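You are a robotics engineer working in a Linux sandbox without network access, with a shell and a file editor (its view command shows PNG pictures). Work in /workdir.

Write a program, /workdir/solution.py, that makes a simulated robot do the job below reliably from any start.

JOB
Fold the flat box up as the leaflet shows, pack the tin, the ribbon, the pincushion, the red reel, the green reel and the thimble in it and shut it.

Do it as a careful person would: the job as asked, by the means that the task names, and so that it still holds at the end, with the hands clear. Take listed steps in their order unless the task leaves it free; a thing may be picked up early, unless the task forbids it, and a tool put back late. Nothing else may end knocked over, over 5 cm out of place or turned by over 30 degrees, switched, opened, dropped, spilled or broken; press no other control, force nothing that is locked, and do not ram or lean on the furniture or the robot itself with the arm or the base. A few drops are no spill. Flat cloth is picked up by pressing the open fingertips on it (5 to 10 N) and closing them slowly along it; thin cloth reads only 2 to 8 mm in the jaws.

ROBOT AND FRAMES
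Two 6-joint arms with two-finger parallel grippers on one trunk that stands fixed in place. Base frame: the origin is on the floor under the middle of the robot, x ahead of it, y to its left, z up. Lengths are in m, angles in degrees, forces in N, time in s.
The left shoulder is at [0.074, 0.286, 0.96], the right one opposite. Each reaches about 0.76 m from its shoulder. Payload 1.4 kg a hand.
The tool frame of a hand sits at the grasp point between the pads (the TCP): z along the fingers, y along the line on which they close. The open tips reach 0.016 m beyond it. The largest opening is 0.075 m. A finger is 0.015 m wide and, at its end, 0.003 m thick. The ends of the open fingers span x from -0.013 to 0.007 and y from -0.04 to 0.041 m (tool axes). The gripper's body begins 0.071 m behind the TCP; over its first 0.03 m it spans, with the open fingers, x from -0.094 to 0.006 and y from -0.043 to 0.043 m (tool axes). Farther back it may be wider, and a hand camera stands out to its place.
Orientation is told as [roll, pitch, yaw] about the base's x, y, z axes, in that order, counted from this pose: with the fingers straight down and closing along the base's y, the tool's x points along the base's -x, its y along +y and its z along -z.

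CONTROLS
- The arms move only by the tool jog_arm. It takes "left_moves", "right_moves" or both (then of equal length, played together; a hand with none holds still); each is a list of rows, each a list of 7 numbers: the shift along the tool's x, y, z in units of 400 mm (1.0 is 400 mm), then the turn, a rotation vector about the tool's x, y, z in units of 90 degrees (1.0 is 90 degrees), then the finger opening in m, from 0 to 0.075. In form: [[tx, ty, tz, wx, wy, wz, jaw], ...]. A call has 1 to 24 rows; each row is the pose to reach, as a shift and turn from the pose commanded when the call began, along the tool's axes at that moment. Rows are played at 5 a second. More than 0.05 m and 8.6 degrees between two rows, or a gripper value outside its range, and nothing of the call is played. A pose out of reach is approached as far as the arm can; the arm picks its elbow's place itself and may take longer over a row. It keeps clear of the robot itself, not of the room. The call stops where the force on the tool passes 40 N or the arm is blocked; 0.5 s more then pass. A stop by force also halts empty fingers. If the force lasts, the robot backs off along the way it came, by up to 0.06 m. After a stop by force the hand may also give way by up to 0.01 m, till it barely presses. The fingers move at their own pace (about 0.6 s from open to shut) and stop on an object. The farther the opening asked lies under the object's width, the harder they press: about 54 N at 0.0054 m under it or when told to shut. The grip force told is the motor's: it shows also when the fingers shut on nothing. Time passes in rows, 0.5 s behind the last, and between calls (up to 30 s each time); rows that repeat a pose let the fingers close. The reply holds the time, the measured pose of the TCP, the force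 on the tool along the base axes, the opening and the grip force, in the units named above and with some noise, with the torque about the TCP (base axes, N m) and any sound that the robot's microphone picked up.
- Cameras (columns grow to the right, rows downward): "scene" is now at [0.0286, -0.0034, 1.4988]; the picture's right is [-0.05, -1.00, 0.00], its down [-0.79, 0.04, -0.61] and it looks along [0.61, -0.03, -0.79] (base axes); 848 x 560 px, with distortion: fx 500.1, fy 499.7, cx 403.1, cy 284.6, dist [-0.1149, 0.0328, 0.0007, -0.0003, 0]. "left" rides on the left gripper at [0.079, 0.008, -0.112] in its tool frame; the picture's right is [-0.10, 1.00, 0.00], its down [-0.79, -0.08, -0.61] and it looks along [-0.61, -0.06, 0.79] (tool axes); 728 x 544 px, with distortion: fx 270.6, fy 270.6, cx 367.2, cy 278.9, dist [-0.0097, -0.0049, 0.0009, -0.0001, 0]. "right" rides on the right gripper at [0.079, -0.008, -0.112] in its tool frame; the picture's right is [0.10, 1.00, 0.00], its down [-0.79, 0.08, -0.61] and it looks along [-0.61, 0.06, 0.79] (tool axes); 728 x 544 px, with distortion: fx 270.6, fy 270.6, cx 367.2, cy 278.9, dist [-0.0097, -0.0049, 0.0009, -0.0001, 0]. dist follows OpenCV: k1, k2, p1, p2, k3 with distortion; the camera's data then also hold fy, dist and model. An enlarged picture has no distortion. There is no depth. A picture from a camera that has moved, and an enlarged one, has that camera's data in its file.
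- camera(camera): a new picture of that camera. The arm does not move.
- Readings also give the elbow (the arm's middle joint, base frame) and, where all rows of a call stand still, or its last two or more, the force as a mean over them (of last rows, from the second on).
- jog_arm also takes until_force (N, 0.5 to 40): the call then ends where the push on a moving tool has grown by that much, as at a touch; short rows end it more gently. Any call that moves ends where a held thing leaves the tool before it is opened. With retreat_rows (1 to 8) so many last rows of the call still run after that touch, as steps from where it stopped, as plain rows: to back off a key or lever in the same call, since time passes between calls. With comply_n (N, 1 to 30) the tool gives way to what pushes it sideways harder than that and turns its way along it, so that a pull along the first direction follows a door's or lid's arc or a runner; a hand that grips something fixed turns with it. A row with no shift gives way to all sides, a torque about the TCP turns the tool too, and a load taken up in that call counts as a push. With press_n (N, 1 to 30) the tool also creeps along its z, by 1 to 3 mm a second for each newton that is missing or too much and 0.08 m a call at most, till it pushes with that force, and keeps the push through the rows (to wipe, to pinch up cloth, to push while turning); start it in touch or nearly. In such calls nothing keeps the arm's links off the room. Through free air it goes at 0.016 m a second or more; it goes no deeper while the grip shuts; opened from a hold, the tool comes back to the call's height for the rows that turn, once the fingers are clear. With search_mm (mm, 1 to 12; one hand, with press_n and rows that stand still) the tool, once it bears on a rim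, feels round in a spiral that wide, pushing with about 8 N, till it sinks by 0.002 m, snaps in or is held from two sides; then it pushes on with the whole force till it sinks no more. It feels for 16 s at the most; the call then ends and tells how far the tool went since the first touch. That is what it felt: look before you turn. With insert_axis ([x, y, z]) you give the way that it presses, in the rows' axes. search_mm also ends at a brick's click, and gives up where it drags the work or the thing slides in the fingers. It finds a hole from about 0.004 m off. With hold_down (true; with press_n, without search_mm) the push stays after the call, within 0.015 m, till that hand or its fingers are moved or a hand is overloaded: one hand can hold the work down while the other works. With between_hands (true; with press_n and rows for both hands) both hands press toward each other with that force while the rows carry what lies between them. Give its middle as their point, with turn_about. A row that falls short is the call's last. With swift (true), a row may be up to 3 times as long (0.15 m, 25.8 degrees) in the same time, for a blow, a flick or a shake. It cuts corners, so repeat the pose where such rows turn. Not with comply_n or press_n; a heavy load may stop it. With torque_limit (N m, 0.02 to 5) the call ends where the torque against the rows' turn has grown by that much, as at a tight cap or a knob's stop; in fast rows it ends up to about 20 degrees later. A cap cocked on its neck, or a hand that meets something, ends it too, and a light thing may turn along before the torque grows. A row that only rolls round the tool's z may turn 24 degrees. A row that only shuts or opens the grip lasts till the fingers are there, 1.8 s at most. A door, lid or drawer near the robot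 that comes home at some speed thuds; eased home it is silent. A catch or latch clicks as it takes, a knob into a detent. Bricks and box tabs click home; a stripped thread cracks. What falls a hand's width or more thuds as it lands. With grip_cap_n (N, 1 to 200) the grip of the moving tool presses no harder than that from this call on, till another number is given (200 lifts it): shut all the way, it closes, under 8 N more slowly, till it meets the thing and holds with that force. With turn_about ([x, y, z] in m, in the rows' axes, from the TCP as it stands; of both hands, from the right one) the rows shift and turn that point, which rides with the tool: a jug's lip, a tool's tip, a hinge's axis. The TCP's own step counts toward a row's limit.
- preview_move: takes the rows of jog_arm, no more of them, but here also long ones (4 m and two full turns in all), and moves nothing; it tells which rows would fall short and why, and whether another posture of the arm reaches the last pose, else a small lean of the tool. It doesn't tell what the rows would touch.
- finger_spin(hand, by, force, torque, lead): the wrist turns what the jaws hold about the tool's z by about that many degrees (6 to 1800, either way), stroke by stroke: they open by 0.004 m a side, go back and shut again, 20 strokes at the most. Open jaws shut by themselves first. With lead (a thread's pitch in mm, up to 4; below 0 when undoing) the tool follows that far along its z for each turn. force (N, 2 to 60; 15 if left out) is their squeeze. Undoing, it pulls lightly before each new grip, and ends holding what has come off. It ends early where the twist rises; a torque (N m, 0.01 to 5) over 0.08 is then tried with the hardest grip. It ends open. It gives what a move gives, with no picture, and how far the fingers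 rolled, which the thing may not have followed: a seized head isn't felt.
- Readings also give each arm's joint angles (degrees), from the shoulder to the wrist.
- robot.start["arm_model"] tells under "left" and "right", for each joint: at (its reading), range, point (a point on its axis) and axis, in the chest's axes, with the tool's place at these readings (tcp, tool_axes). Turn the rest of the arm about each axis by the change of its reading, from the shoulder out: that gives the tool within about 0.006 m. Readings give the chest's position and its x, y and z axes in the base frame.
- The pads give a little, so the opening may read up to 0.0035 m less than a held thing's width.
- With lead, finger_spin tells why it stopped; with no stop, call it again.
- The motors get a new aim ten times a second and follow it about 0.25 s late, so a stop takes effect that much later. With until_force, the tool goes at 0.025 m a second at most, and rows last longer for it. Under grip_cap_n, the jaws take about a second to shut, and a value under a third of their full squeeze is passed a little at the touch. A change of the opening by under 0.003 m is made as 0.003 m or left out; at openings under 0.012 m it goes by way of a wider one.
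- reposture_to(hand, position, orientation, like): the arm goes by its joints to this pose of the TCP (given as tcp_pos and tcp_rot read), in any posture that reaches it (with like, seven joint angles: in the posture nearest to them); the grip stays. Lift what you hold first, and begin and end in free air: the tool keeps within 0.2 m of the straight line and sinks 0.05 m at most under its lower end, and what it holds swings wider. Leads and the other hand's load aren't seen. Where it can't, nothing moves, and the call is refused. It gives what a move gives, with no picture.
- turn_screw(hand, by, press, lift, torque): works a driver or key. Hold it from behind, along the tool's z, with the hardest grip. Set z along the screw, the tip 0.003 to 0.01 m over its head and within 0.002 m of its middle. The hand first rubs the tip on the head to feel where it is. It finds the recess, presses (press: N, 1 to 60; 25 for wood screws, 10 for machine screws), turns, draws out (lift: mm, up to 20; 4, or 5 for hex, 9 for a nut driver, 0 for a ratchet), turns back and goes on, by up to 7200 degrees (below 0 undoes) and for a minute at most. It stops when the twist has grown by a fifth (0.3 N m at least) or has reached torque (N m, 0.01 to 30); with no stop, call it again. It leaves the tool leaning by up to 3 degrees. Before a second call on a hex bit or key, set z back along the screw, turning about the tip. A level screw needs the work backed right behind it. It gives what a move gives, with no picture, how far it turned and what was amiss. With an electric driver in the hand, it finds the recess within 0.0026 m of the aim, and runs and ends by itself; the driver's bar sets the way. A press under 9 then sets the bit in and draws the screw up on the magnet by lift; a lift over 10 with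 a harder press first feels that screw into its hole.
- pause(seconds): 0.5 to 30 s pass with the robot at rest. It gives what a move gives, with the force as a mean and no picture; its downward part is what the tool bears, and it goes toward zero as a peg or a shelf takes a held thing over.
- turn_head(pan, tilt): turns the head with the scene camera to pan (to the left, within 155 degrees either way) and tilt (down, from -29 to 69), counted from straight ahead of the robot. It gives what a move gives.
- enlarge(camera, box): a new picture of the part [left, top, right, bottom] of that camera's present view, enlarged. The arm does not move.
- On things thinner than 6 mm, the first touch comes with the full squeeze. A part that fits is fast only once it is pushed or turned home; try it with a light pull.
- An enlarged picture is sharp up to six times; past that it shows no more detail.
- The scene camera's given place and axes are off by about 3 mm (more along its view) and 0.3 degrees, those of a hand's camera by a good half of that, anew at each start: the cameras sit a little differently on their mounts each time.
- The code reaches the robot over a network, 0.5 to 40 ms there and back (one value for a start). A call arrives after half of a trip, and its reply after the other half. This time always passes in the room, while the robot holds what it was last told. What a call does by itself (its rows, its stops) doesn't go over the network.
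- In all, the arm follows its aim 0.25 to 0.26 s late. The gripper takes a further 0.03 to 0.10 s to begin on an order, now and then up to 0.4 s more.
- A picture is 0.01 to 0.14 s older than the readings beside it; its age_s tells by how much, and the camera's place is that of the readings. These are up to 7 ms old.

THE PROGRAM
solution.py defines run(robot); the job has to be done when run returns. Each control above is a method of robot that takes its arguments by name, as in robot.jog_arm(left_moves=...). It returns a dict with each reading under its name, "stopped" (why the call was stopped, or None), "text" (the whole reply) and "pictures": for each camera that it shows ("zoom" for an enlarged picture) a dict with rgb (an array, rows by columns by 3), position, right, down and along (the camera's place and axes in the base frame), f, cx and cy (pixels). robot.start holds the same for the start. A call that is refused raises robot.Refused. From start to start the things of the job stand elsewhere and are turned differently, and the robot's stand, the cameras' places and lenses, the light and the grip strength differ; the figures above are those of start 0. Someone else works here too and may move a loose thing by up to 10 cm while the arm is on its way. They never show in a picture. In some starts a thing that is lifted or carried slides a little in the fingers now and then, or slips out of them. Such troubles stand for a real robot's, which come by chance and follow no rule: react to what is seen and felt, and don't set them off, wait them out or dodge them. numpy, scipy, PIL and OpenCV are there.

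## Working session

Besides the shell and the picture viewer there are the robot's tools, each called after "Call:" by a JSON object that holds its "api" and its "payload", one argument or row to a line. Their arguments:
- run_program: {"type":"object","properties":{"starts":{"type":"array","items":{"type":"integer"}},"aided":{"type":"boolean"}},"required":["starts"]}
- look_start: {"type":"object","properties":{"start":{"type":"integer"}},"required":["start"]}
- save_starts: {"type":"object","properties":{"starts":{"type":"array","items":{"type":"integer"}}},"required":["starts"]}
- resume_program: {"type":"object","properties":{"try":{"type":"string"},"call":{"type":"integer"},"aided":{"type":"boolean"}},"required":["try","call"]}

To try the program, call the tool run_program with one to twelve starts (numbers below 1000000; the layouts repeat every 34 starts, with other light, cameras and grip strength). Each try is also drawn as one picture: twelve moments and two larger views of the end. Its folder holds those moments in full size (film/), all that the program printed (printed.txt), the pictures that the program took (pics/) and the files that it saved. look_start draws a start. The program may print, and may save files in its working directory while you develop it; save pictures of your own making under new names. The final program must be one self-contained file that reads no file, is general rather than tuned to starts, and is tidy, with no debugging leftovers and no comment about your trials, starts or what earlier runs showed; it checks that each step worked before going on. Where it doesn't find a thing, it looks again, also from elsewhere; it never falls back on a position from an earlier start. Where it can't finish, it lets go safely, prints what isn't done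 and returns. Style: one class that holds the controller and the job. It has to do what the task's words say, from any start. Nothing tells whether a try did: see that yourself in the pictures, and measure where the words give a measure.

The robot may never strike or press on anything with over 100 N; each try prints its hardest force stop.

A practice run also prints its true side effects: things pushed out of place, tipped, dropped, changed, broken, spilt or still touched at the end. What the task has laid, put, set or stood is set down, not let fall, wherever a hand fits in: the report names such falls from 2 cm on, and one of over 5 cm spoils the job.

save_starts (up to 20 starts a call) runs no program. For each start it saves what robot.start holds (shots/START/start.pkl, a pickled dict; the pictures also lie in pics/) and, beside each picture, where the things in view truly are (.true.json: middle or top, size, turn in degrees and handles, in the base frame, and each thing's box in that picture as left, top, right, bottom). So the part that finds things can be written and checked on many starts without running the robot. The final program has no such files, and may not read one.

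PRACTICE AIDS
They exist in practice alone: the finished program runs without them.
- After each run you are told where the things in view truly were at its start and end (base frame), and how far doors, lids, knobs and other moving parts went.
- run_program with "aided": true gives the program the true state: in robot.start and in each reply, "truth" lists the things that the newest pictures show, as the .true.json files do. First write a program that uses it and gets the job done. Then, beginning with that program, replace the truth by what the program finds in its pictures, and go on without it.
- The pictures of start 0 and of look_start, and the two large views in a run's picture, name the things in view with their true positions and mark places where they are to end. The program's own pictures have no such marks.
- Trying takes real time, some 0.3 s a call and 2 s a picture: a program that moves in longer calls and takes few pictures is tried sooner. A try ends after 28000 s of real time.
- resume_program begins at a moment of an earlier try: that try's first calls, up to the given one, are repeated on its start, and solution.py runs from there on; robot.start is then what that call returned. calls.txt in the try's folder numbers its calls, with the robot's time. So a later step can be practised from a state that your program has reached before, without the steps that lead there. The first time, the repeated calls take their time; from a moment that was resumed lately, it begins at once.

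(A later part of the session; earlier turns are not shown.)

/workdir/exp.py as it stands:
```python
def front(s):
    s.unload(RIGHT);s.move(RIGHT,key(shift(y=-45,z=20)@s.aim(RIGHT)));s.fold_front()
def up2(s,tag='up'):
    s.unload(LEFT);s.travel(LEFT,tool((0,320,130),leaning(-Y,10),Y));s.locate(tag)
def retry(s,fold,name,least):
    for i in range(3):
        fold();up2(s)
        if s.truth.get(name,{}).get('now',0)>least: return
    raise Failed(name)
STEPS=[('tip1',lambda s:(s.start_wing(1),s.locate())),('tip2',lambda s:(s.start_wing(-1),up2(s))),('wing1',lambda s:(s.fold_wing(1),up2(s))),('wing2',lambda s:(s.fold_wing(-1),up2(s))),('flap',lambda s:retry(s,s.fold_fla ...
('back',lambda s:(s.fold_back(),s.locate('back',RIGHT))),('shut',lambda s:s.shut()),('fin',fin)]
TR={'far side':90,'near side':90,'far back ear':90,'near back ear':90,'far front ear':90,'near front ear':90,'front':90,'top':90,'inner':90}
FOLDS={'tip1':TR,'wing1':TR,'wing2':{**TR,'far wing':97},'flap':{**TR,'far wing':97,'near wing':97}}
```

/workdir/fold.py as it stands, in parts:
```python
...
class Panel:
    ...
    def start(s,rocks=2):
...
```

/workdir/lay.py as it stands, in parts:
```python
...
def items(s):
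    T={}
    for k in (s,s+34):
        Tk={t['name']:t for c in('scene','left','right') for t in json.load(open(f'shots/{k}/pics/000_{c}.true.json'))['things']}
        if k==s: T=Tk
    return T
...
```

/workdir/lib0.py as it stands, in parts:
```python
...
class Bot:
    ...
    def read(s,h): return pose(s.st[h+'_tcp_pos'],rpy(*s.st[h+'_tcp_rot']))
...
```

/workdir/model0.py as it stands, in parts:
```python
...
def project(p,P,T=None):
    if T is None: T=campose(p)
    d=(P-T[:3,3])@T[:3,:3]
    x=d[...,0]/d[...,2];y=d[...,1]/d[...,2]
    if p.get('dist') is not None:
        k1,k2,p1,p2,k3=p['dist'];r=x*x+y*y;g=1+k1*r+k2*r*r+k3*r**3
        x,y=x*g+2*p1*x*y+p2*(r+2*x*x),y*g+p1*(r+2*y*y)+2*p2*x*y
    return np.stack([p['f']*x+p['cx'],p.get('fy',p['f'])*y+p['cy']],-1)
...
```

View /workdir/tmp/m1.png

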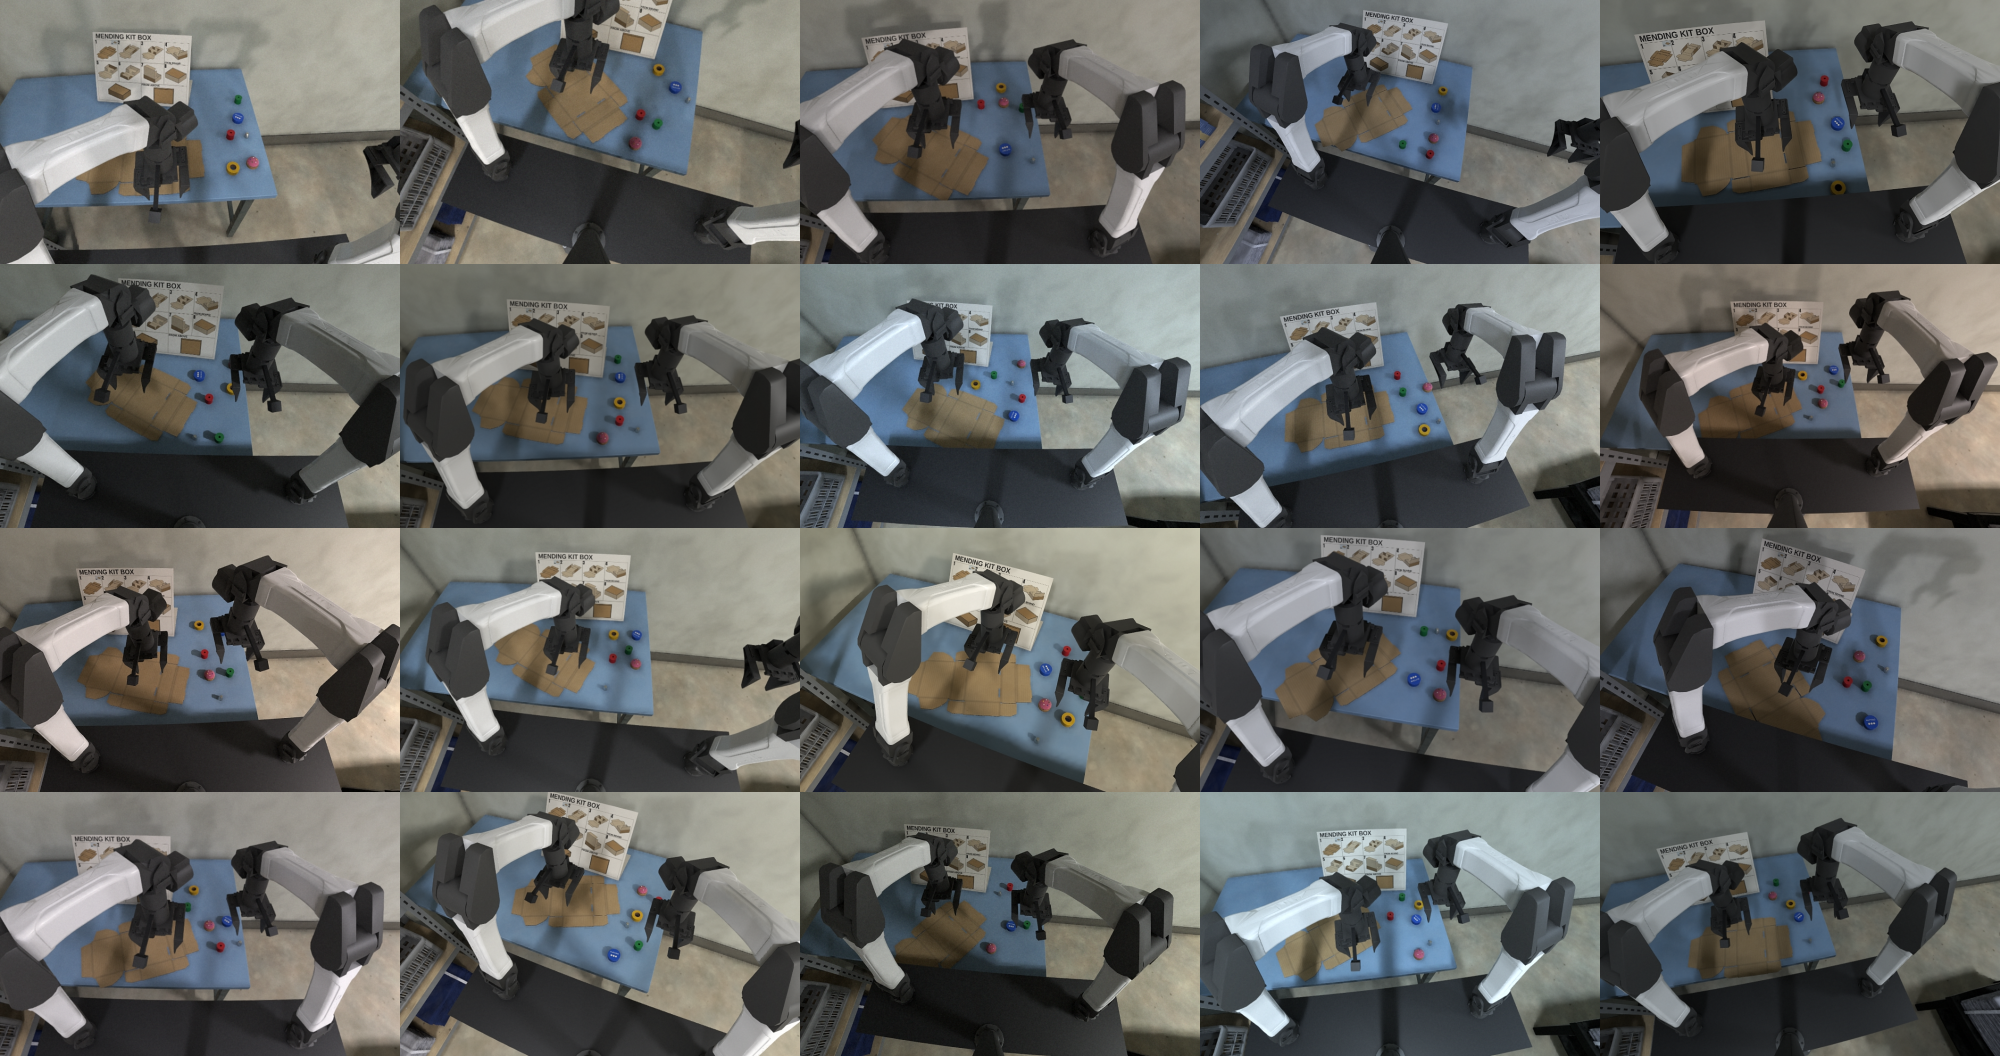

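```bash
cd /workdir && cat > tmp/col.py <<'E'
import json,glob,pickle,cv2,numpy as np
exec(open('model0.py').read().split('def campose')[0])
np.set_printoptions(precision=2,suppress=True,linewidth=200)
def cam(p):
    T=np.eye(4);T[:3,:3]=np.c_[p['right'],p['down'],p['along']];T[:3,3]=p['position'];return T
R={};P=np.full((700,700,3),255,np.uint8)
col={'tin':(255,0,0),'ribbon':(0,200,220),'pincushion':(200,100,255),'red reel':(0,0,200),'green reel':(0,160,0),'thimble':(0,0,0),'flat box':(40,90,140),'table':(255,200,100)}
for n in list(range(20))+list(range(34,54)):
    s=pickle.load(open(f'shots/{n}/start.pkl','rb'));T=json.load(open(glob.glob(f'shots/{n}/pics/*scene.true.json')[0]));p=s['pictures']['scene']
    g=cv2.GaussianBlur(p['rgb'].astype(np.float32),(0,0),1.2)+4;L=np.log(g);C=np.dstack([L[...,0]-L[...,2],L[...,1]-(L[...,0]+L[...,2])/2,L.mean(2)])
    m=C[...,0]<-0.2;h,e=np.histogram(C[...,0][m],np.arange(-1.2,0,.04));k=e[h.argmax()]+.02;tb=np.median(C[np.abs(C[...,0]-k)<.06],0);R.setdefault('table',[]).append(tb)
    for t in T:
        if t['name'] in col and 'centre' in t:
            c=np.array(t['centre'])+([0,0,.004] if t['name']!='ribbon' else [-.017,0,0.005]);u=project(p,c,cam(p)).round().astype(int)
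            if t['name']=='flat box': u=project(p,c+[-.06,0,0],cam(p)).round().astype(int)
            v=np.median(C[u[1]-2:u[1]+3,u[0]-2:u[0]+3].reshape(-1,3),0)-tb;R.setdefault(t['name'],[]).append(v)
            cv2.circle(P,(int(250+v[0]*170),int(350-v[1]*300)),3,col[t['name']],-1)
cv2.drawMarker(P,(250,350),(0,0,0));cv2.imwrite('tmp/m1.png',P)
for k,v in R.items(): print(k,np.percentile(v,[3,15,50,85,97],axis=0).T.tolist().__repr__() and np.percentile(v,[3,15,50,85,97],axis=0).T.round(2).tolist())
E
python3 tmp/col.py
```

```text
Traceback (most recent call last):
  File "/workdir/tmp/col.py", line 13, in <module>
    if t['name'] in col and 'centre' in t:
       ~^^^^^^^^
TypeError: string indices must be integers, not 'str'
```

View /workdir/tmp/m1.png

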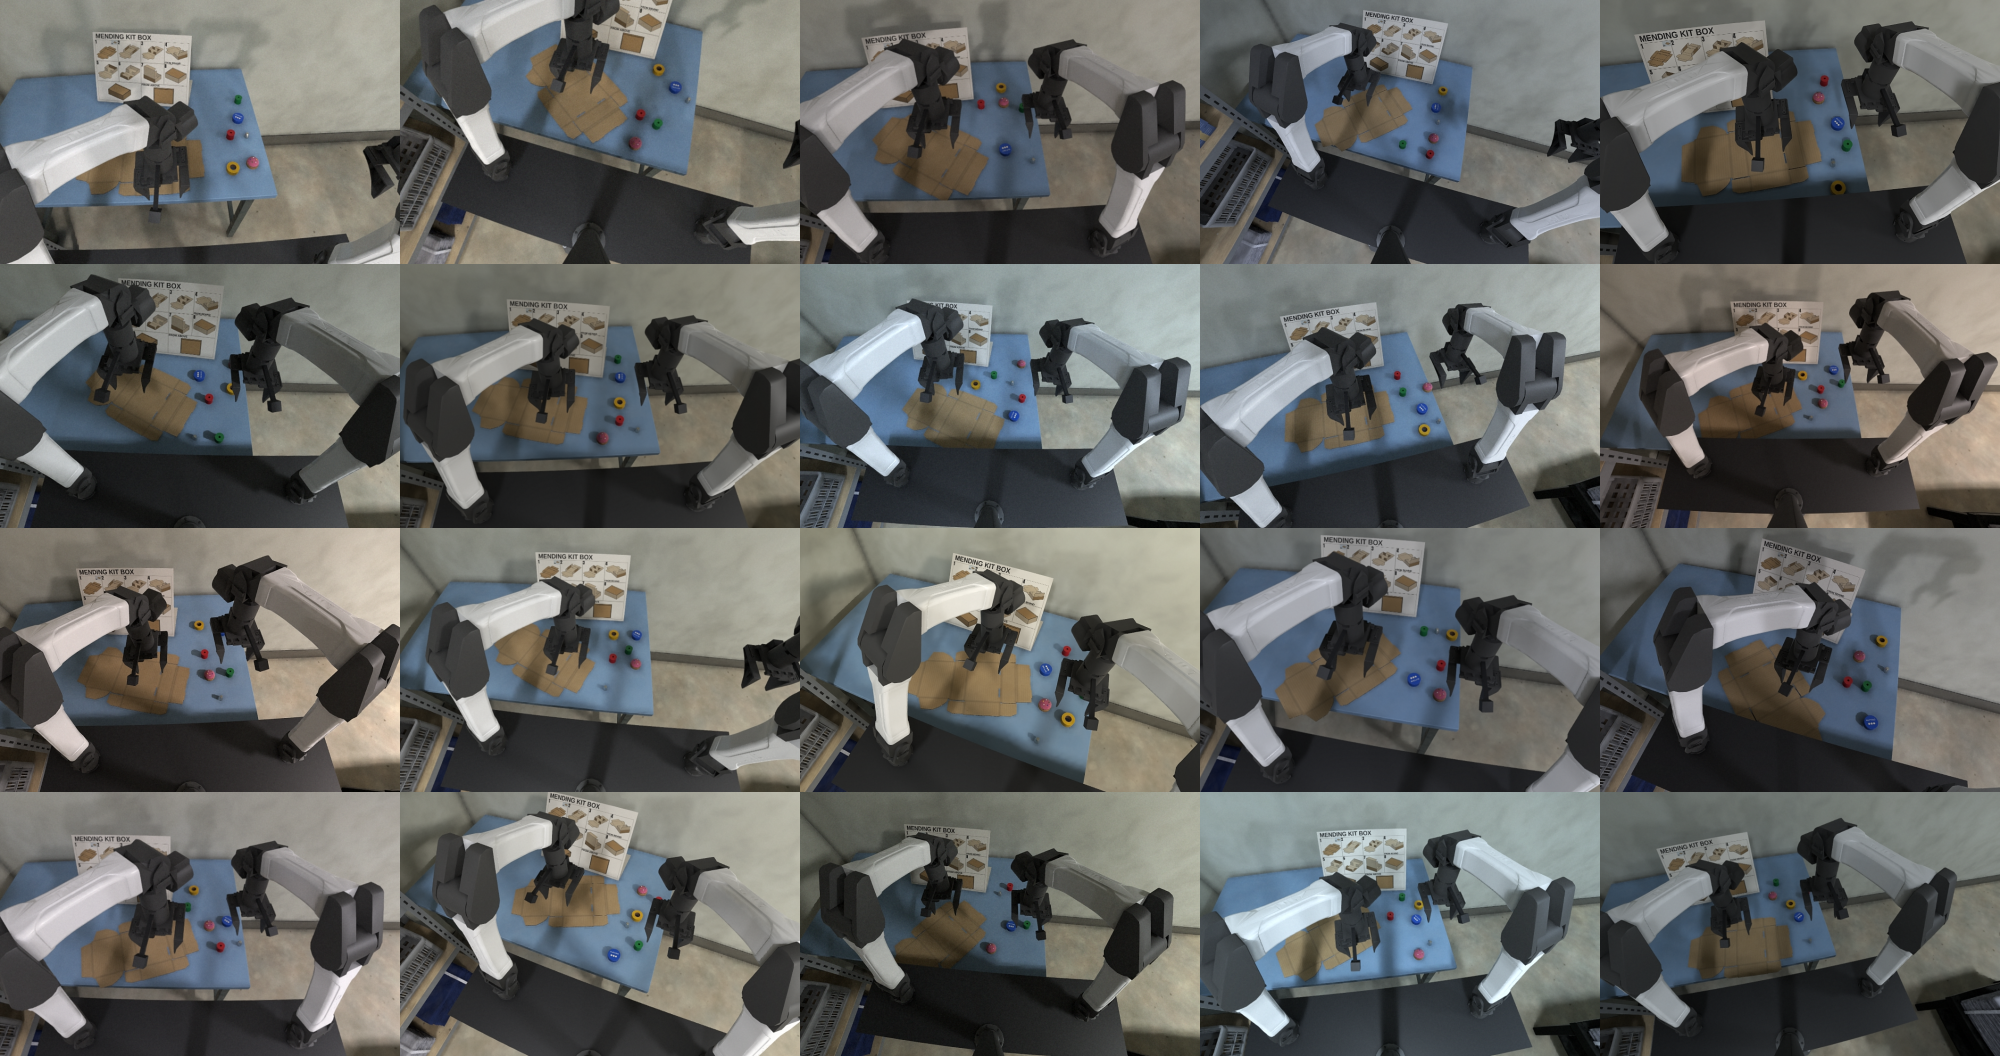

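```bash
cd /workdir && ls && wc -l p1_head.py p2_arm.py p3_see.py p4_job.py dev.py base.py exp.py mk.py dry.py && cat p1_head.py
```

```text
base.py
cal0.py
dev.py
dry.py
e2.py
e3.py
exp.py
fold.py
k1.py
lay.py
lib0.py
lib1.py
maps.py
mk.py
mk.sh
model0.py
montage.py
old
p1_head.py
p2_arm.py
p3_see.py
p4_job.py
pics
pp.sh
runs
s19.py
s19b.py
shots
solution.py
start0
tmp
tr.py
v.py
  177 p1_head.py
  258 p2_arm.py
    0 p3_see.py
  239 p4_job.py
   63 dev.py
   26 base.py
   13 exp.py
    8 mk.py
   98 dry.py
  882 total
"""Folds a flat mailer box, packs six sewing things in it and shuts it. Lengths are in mm."""
import cv2
import numpy as np
from scipy.spatial.transform import Rotation

LEFT, RIGHT = 'left', 'right'
HANDS = (LEFT, RIGHT)
X, Y, Z = np.eye(3)
ZERO = np.zeros(3)


class Failed(Exception):
    """A step did not have the effect that it should have."""


class Slipped(Failed):
    """What the fingers held has left them."""


def unit(v):
    return np.asarray(v, float) / np.linalg.norm(v)


def sin(degrees):
    return np.sin(np.radians(degrees))


def cos(degrees):
    return np.cos(np.radians(degrees))


def rotation(vector):
    return cv2.Rodrigues(np.asarray(vector, float))[0]


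def rotation_vector(matrix):
    return Rotation.from_matrix(matrix).as_rotvec()


def pose(position=ZERO, axes=np.eye(3)):
    result = np.eye(4)
    result[:3, :3], result[:3, 3] = axes, position
    return result


def shift(x=0, y=0, z=0):
    return pose((x, y, z))


def turn(axis, degrees, point=ZERO):
    """The turn about the line through point."""
    axes = rotation(unit(axis) * np.radians(degrees))
    return pose(point - axes @ point, axes)


def apply(frame, points):
    return np.asarray(points, float) @ frame[:3, :3].T + frame[:3, 3]


def inverse(frame):
    return pose(-frame[:3, 3] @ frame[:3, :3], frame[:3, :3].T)


def blend(a, b, share):
    return pose(a[:3, 3] + share * (b[:3, 3] - a[:3, 3]),
                a[:3, :3] @ rotation(share * rotation_vector(a[:3, :3].T @ b[:3, :3])))


def stages(a, b, length, degrees):
    """How many steps of that length and turn lead from one pose to the other."""
    angle = np.degrees(np.linalg.norm(rotation_vector(a[:3, :3].T @ b[:3, :3])))
    return max(1, int(np.ceil(max(np.linalg.norm(b[:3, 3] - a[:3, 3]) / length, angle / degrees))))


def tool(tip, along, camera):
    """The pose with the fingertips at tip, the fingers pointing along and the camera on the given side."""
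    z = unit(along)
    x = unit(camera - z * (z @ camera))
    return pose(tip, np.c_[x, np.cross(z, x), z])


def leaning(toward, degrees):
    """Straight down, tipped so that the fingers point that many degrees toward a level direction."""
    return unit(toward) * sin(degrees) - Z * cos(degrees)


def key(target, jaw=None, force=ZERO, moment=ZERO, rows=1):
    """A point of a path: fingertip pose, opening, and the force and moment that the hand exerts there."""
    return target, jaw, np.r_[force, moment].astype(float), rows


def bulge(axes, direction, height=0):
    """How far the shut fingers stand out from the middle of their tips in a direction, up to a height above it."""
    corners = np.array([(x, y, 0) for x in (7.5, -7.5) for y in (2.5, -2.5)]) @ axes.T
    edges = np.array([(x, y, -1) for x in (0, -0.95) for y in (0.29, -0.29)]) @ axes.T
    lengths = np.clip((height - corners[:, 2]) / np.maximum(edges[:, 2], 0.1), 0, 70) if height else np.zeros(4)
    return max((corners @ direction).max(), ((corners + edges * lengths[:, None]) @ direction).max())


def ramp(x, *pairs):
    """The value at x of the broken line through x0, y0, x1, y1 and so on."""
    return np.interp(x, pairs[::2], pairs[1::2])


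def swung(out, angle):
    """The direction along a panel that stands at the angle, and the direction in which it folds on."""
    return out * cos(angle) + Z * sin(angle), Z * cos(angle) - out * sin(angle)


# The arms.
MOVING = [0, 1, 3, 4, 5, 6]                                # the joints of a reading that exist
STIFFNESS = np.array([80e3, 80e3, 80e3, 10e3, 10e3, 10e3])   # N mm per radian
FRICTION = np.radians([0.22, 1.35, 1.0, 0.8, 0.75, 0.85])    # how far a joint trails its command
MOST_STRAIN = np.radians(16.5)                             # a joint that trails more counts as blocked
TIP = shift(-3, 0, 12.5)                                   # between the fingertips, in the tool frame
DOWN = np.diag([-1.0, 1, -1])                              # the tool's axes at roll, pitch and yaw 0
OPEN = 75
PARK = {LEFT: tool((300, 520, 900), leaning((1, 1, 0), 15), -X - Y),
        RIGHT: tool((300, -400, 900), leaning((1, 0, 0), 15), -X)}

# The blank: where its creases lie, and how wide the panels are.
SIDE, WALL, EAR, CARD = 86.5, 53.5, 63.3, 3
FRONT, BACK, LID, FLAP, WING = -66.5, 66.5, 119.6, 243.1, 82


def mirrored(half):
    return half + [(-x, y) for x, y in half[::-1]]


def blank():
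    """Each panel: its parent, a point of its crease, the way outward from that, and its outline when flat."""
    panels = {
        'base': (None, ZERO, X, mirrored([(SIDE, FRONT), (SIDE, BACK)])),
        'front': ('base', FRONT * Y, -Y, mirrored([(SIDE, FRONT), (88, -71.5), (88, -119.5)])),
        'top': ('front', -119.5 * Y, -Y, mirrored([(84, -119.5), (84, -126.3)])),
        'inner': ('top', -126.3 * Y, -Y, mirrored([(83.5, -126.3), (81.2, -177), (66, -177), (62.8, -180),
                                                   (32.8, -180), (28.5, -177)])),
        'back': ('base', BACK * Y, Y, mirrored([(87, BACK), (87, LID)])),
        'lid': ('back', LID * Y, Y, mirrored([(83, LID), (83, FLAP)])),
        'flap': ('lid', FLAP * Y, Y, mirrored([(77.3, FLAP), (65.5, 287.7)]))}
    for sign, name in ((1, 'far'), (-1, 'near')):
        def outline(points, along=1):
            return [(sign * x, along * y) for x, y in points]
        panels[name + ' side'] = ('base', sign * SIDE * X, sign * X,
                                  outline([(SIDE, -63.5), (140, -63.5), (140, 63.5), (SIDE, 63.5)]))
        panels[name + ' wing'] = ('lid', sign * WING * X, sign * X, outline([
            (WING, 126.3), (92, 128.3), (100, 133.5), (109, 143.5), (118.5, 158), (127.6, 176), (127.6, 218.7), (WING, 237.5)]))
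        for along, end in ((1, ' back ear'), (-1, ' front ear')):
            panels[name + end] = (name + ' side', along * EAR * Y, along * Y,
                                  outline([(90, EAR), (138.2, EAR), (138.2, 103), (128, 123), (90, 123)], along))
    return panels


PANELS = blank()


def folded(angles):
    """How each panel is moved from where it lies flat, with the creases at these angles."""
    frames = {}
    for name, (parent, point, out, _) in PANELS.items():
        fold = turn(np.cross(out, Z), angles.get(name, 0), point + Z * CARD / 2)
        frames[name] = frames[parent] @ fold if parent else fold
    return frames


def one_finger(tip, out, lean, jaw, force, tilt=0, rows=1, camera=Y):
    """The key at which the outer of the open fingers exerts a force with its tip. The fingers point inward
    by lean and away from the camera's side by tilt."""
    hand = turn(np.cross(Z, out), lean) @ turn(np.cross(camera, Z), -tilt) @ tool(ZERO, -Z, camera)
    middle = tip - hand[:3, 1] * np.sign(hand[:3, 1] @ out) * jaw / 2
    return key(shift(*middle) @ hand, jaw, force, np.cross(tip - middle, force), rows)


def nudge(y, z, lean, force=ZERO, rows=1):
    """The key at which shut fingers that point toward the front by lean push on the middle of the lid."""
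    return key(shift(0, y, z) @ turn(X, -lean) @ tool(ZERO, -Z, -X), 0, force, rows=rows)
```

```bash
cd /workdir && cat p2_arm.py
```

```text
class BoxPacker:
    """Controller, vision and job. Paths are given in the frame self.box: its origin is on the table
    under the middle of the box's base, x runs along the front wall and y toward the lid."""

    def __init__(self, robot):
        self.robot = robot
        self.state = dict(robot.start)
        self.box = shift(z=740)
        self.chain, self.offset = {}, {}
        self.goal, self.sent, self.jaw = {}, {}, {}
        self.load, self.bias, self.lead, self.strain = {}, {}, {}, {}
        chest = pose(np.multiply(self.state['chest position'], 1000), np.transpose(self.state['chest axes']))
        for hand in HANDS:
            model = robot.start['arm_model'][hand]
            axes = np.array(model['axis'])[MOVING] @ chest[:3, :3].T
            end = Rotation.from_matrix(np.transpose(model['tool_axes'])).as_matrix()
            self.chain[hand] = dict(
                zero=np.radians(model['at'])[MOVING], limits=np.radians(model['range'])[MOVING].T,
                points=apply(chest, np.array(model['point'])[MOVING] * 1000),
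                axes=axes / np.linalg.norm(axes, axis=1)[:, None],
                tip=chest @ pose(np.multiply(model['tcp'], 1000), end) @ TIP)
            self.offset[hand] = np.zeros(6)
            self.jaw[hand] = self.width(hand)

    # ---------------------------------------------------------------- readings and kinematics

    def call(self, name, **arguments):
        reply = getattr(self.robot, name)(**arguments)
        self.state.update(reply)
        return reply

    def width(self, hand):
        return self.state[hand + '_grip_width'] * 1000

    def forward(self, hand, joints):
        """The fingertip pose and its Jacobian at these joint angles."""
        chain, frame, points, axes = self.chain[hand], np.eye(4), [], []
        for point, axis, angle in zip(chain['points'], chain['axes'], joints - chain['zero']):
            points.append(apply(frame, point))
            axes.append(frame[:3, :3] @ axis)
            step = rotation(axis * angle)
            frame = frame @ pose(point - step @ point, step)
        frame = frame @ chain['tip']
        return frame, np.vstack([np.cross(axes, frame[:3, 3] - points).T, np.transpose(axes)])

    def solve(self, hand, target, joints, offset=None, firm=200):
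        """The readings nearest to joints that put the fingertips at target (base frame), within
        the joints' ranges, and the miss that remains; firm is the mm that a radian counts for."""
        offset = self.offset[hand] if offset is None else offset
        low, high = self.chain[hand]['limits'] + np.radians([[2, 2, 10, 1, 5, 2], [-2, -2, -5, -1, -5, -2]])
        weights = np.array([1, 1, 1, firm, firm, firm])
        joints = np.clip(joints, low, high)
        for _ in range(40):
            frame, jacobian = self.forward(hand, joints + offset)
            miss = weights * np.r_[target[:3, 3] - frame[:3, 3], rotation_vector(target[:3, :3] @ frame[:3, :3].T)]
            jacobian = jacobian * weights[:, None]
            for _ in range(2):
                step = np.linalg.solve(jacobian.T @ jacobian + 10 * np.eye(6), jacobian.T @ miss)
                jacobian[:, ((joints <= low) & (step < 0)) | ((joints >= high) & (step > 0))] = 0
            if np.abs(step).max() < 2e-5:
                break
            joints = np.clip(joints + step * min(1, 0.4 / np.abs(step).max()), low, high)
        return joints, np.abs(miss).max()

    def posture(self, hand, target, firm=200):
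        """As solve, from a plain elbow-up posture whose roll suits the target."""
        chain = self.chain[hand]
        away = target[:3, 3] - 200 * target[:3, 2] - chain['points'][0]
        heading = np.arctan2(away[1], away[0])
        joints = np.r_[heading * np.sign(chain['axes'][0][2]), np.radians([35, 85, 50, 90, 0])]
        camera = self.forward(hand, joints)[0][:3, :3].T @ target[:3, 0]
        joints[5] = -np.arctan2(camera[1], camera[0]) * np.sign(-chain['axes'][5] @ chain['tip'][:3, 2])
        return self.solve(hand, target, joints, firm=firm)

    def reaches(self, hand, *targets):
        return all(self.posture(hand, self.box @ target)[1] < 0.5 for target in targets)

    def joints(self, hand):
        """The joint readings, sharpened by the finer reading of the tool's pose."""
        axes = Rotation.from_euler('xyz', self.state[hand + '_tcp_rot'], degrees=True).as_matrix() @ DOWN
        read = pose(np.multiply(self.state[hand + '_tcp_pos'], 1000), axes) @ TIP
        joints = np.radians(self.state[hand + '_joint angles'])[MOVING]
        frame, jacobian = self.forward(hand, joints)
        miss = np.r_[read[:3, 3] - frame[:3, 3], rotation_vector(axes @ frame[:3, :3].T)]
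        weights = np.array([1, 1, 1, 200, 200, 200])
        jacobian = jacobian * weights[:, None]
        return joints + np.linalg.solve(jacobian.T @ jacobian + 1e3 * np.eye(6), jacobian.T @ (miss * weights))

    def where(self, hand):
        """The measured fingertip pose."""
        return inverse(self.box) @ self.forward(hand, self.joints(hand) + self.offset[hand])[0]

    def aim(self, hand):
        """The fingertip pose last asked for."""
        return inverse(self.box) @ self.forward(hand, self.goal[hand] + self.offset[hand])[0]

    def compliance(self, hand, direction):
        """How far the fingertips give for each newton along a direction."""
        levers = self.forward(hand, self.goal[hand])[1][:3].T @ self.box[:3, :3] @ direction
        return levers @ (levers / STIFFNESS)

    # ---------------------------------------------------------------- motion

    def restate(self, hand):
        """States the last command anew as an absolute pose, as rows only count from the one before."""
        angles = Rotation.from_matrix(self.sent[hand][:3, :3] @ DOWN).as_euler('xyz', degrees=True)
        self.call('reposture_to', hand=hand, position=(self.sent[hand][:3, 3] / 1000).tolist(),
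                  orientation=angles.tolist(), like=self.state[hand + '_joint angles'])

    def relax(self, hand):
        """Makes the command equal to where the arm stands."""
        self.goal[hand] = np.radians(self.state[hand + '_joint angles'])[MOVING]
        self.sent[hand] = self.forward(hand, self.goal[hand])[0] @ inverse(TIP)
        for store in (self.load, self.bias, self.lead, self.strain):
            store[hand] = np.zeros(6)
        self.restate(hand)

    def commands(self, hand, joints, load):
        """The tool pose to send so that the soft joints come to rest at joints while exerting load."""
        strain = self.forward(hand, joints)[1].T @ load / STIFFNESS + self.bias[hand]
        strain *= min(1, MOST_STRAIN / max(np.abs(strain).max(), 1e-9))
        change = 10 * (joints - self.goal[hand]) + strain - self.strain[hand]
        self.lead[hand] = np.clip(self.lead[hand] + np.clip(change, -0.025, 0.025), -FRICTION, FRICTION)
        self.goal[hand], self.strain[hand], self.load[hand] = joints, strain, load
        low, high = self.chain[hand]['limits'] + np.radians([[0.5, 0.5, 4, 0.3, 1, 0.5], [-0.5, -0.5, -1, -0.3, -1, -0.5]])
        return self.forward(hand, np.clip(joints + strain + self.lead[hand], low, high))[0] @ inverse(TIP)

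    def play(self, plans, **options):
        """Plays, for one hand or both, rows of (joints, opening, load in the base frame)."""
        rows = {hand: [] for hand in plans}
        last = {hand: self.sent[hand] for hand in plans}
        for i in range(max(map(len, plans.values()))):
            now = {hand: plan[min(i, len(plan) - 1)] for hand, plan in plans.items()}
            targets = {hand: self.commands(hand, joints, load) for hand, (joints, _, load) in now.items()}
            count = max(stages(last[hand], targets[hand], 48, 8.3) for hand in plans)
            for hand in plans:
                self.jaw[hand] = float(np.clip(now[hand][1], 0, OPEN))
                rows[hand] += [(blend(last[hand], targets[hand], (k + 1) / count), self.jaw[hand]) for k in range(count)]
            last = targets
        for first in range(0, len(rows[hand]), 24):
            moves = {}
            for hand in plans:
                part = rows[hand][first:first + 24]
                steps = [inverse(self.sent[hand]) @ target for target, _ in part]
                moves[hand + '_moves'] = [
                    np.r_[step[:3, 3] / 400, rotation_vector(step[:3, :3]) / (np.pi / 2), jaw / 1000].tolist()
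                    for step, (_, jaw) in zip(steps, part)]
                self.sent[hand] = part[-1][0]
            preview = self.call('preview_move', **moves)['text']
            stopped = preview if 'fall short' in preview else self.call('jog_arm', **moves, **options)['stopped']
            if stopped:
                for hand in plans:
                    self.relax(hand)
                raise (Slipped if 'left the tool' in stopped else Failed)(f'the arm was stopped: {stopped}')

    def plan(self, hand, keys, pace=16):
        """Rows along straight lines through the keys."""
        joints, jaw, load = self.goal[hand], self.jaw[hand], self.load[hand]
        start, rows = self.box @ self.aim(hand), []
        for target, next_jaw, next_load, least in keys:
            target = self.box @ target
            next_jaw = jaw if next_jaw is None else next_jaw
            next_load = (next_load.reshape(2, 3) @ self.box[:3, :3].T).ravel()
            count = max(least, stages(start, target, pace, pace / 4))
            for share in np.linspace(0, 1, count + 1)[1:]:
                joints, miss = self.solve(hand, blend(start, target, share), joints)
                if miss > 8:
                    raise Failed(f'the {hand} hand cannot reach {target[:3, 3].round()}')
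                rows.append((joints, jaw + share * (next_jaw - jaw), load + share * (next_load - load)))
            start, jaw, load = target, next_jaw, next_load
        return rows

    def move(self, hand, *keys, pace=16, rest=1, **options):
        rows = self.plan(hand, keys, pace)
        self.play({hand: rows + rows[-1:] * rest}, **options)

    def together(self, left, right, rest=2):
        """Moves both hands through their keys, which lie so close that each takes the rows it asks for."""
        plans = {hand: self.plan(hand, keys, 48) for hand, keys in zip(HANDS, (left, right))}
        self.play({hand: rows + rows[-1:] * rest for hand, rows in plans.items()})

    def correct(self, hand, gain=0.8):
        """Adds what the arm lags behind its aim to the commands that follow."""
        most = np.radians([3, 4, 4, 12, 12, 8])
        self.bias[hand] = np.clip(self.bias[hand] + gain * (self.goal[hand] - self.joints(hand)), -most, most)

    def settle(self, hand, tolerance=1.5):
        """Brings the fingertips, in free air, to their aim."""
        for _ in range(3):
            if np.linalg.norm((self.where(hand) - self.aim(hand))[:3, 3]) < tolerance:
                return
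            self.correct(hand, 1)
            self.play({hand: [(self.goal[hand], self.jaw[hand], self.load[hand])] * 3})

    def track(self, hand, keys, stride=3, **options):
        """Moves through the keys against a load that is only roughly known."""
        for first in range(0, len(keys), stride):
            self.move(hand, *keys[first:first + stride], **options)
            self.correct(hand)

    def grip(self, hand, jaw, cap=200):
        """Sets the opening with the hand at rest and tells the width that results."""
        self.play({hand: [(self.goal[hand], jaw, self.load[hand])] * 3}, grip_cap_n=cap)
        return self.width(hand)

    def unload(self, hand):
        """Eases off all force."""
        bias, load = self.bias[hand], self.load[hand]
        if bias.any() or load.any():
            jacobian = self.forward(hand, self.goal[hand])[1]
            self.load[hand] = load + np.linalg.lstsq(jacobian.T, bias * STIFFNESS, rcond=1e-5)[0]
            self.bias[hand] = np.zeros(6)
            self.move(hand, key(self.aim(hand), rows=3), rest=0)

    def travel(self, hand, target, jaw=None, height=110):
        """Goes up to the height, over, and down to the target."""
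        self.unload(hand)
        start, target = self.box @ self.aim(hand), self.box @ target
        final, miss = self.posture(hand, target)
        if miss > 8:
            raise Failed(f'the {hand} hand cannot reach {target[:3, 3].round()}')
        level = max(self.box[2, 3] + height, min(start[2, 3], target[2, 3]))
        columns = []
        for frame, joints in ((start, self.goal[hand]), (target, final)):
            rise = max(0, level - frame[2, 3])
            columns.append([joints])
            for z in np.linspace(0, rise, int(np.ceil(rise / 25)) + 1)[1:]:
                columns[-1].append(self.solve(hand, shift(z=z) @ frame, columns[-1][-1], firm=30)[0])
        first, last = columns[0][-1], columns[1][-1]
        ends = [self.forward(hand, joints + self.offset[hand])[0] for joints in (first, last)]
        count = max(stages(*ends, 36, 360), int(np.degrees(np.abs(last - first).max()) / 6) + 1)
        over = []
        for share in np.linspace(0, 1, count + 1)[1:-1]:
            joints = first + share * (last - first)
            frame = self.forward(hand, joints + self.offset[hand])[0]
            frame[2, 3] = ends[0][2, 3] + share * (ends[1][2, 3] - ends[0][2, 3])
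            over.append(self.solve(hand, frame, joints, firm=30)[0])
        jaw = self.jaw[hand] if jaw is None else jaw
        rows = [(joints, self.jaw[hand], np.zeros(6)) for joints in columns[0]]
        rows += [(joints, jaw, np.zeros(6)) for joints in over + columns[1][:0:-1]]
        if len(columns[1]) > 1:
            self.play({hand: rows + rows[-1:]})
            self.verify(hand)
            rows = []
        self.play({hand: rows + [(final, jaw, np.zeros(6))] * 3})

    def verify(self, hand):
        """Makes sure that a hand in free air is about where it was sent."""
        for _ in range(2):
            if np.linalg.norm((self.where(hand) - self.aim(hand))[:3, 3]) < 16:
                return
            self.restate(hand)
        raise Failed(f'the {hand} hand fell short')

    def park(self, hand, height=110):
        self.travel(hand, inverse(self.box) @ PARK[hand], height=height)
```

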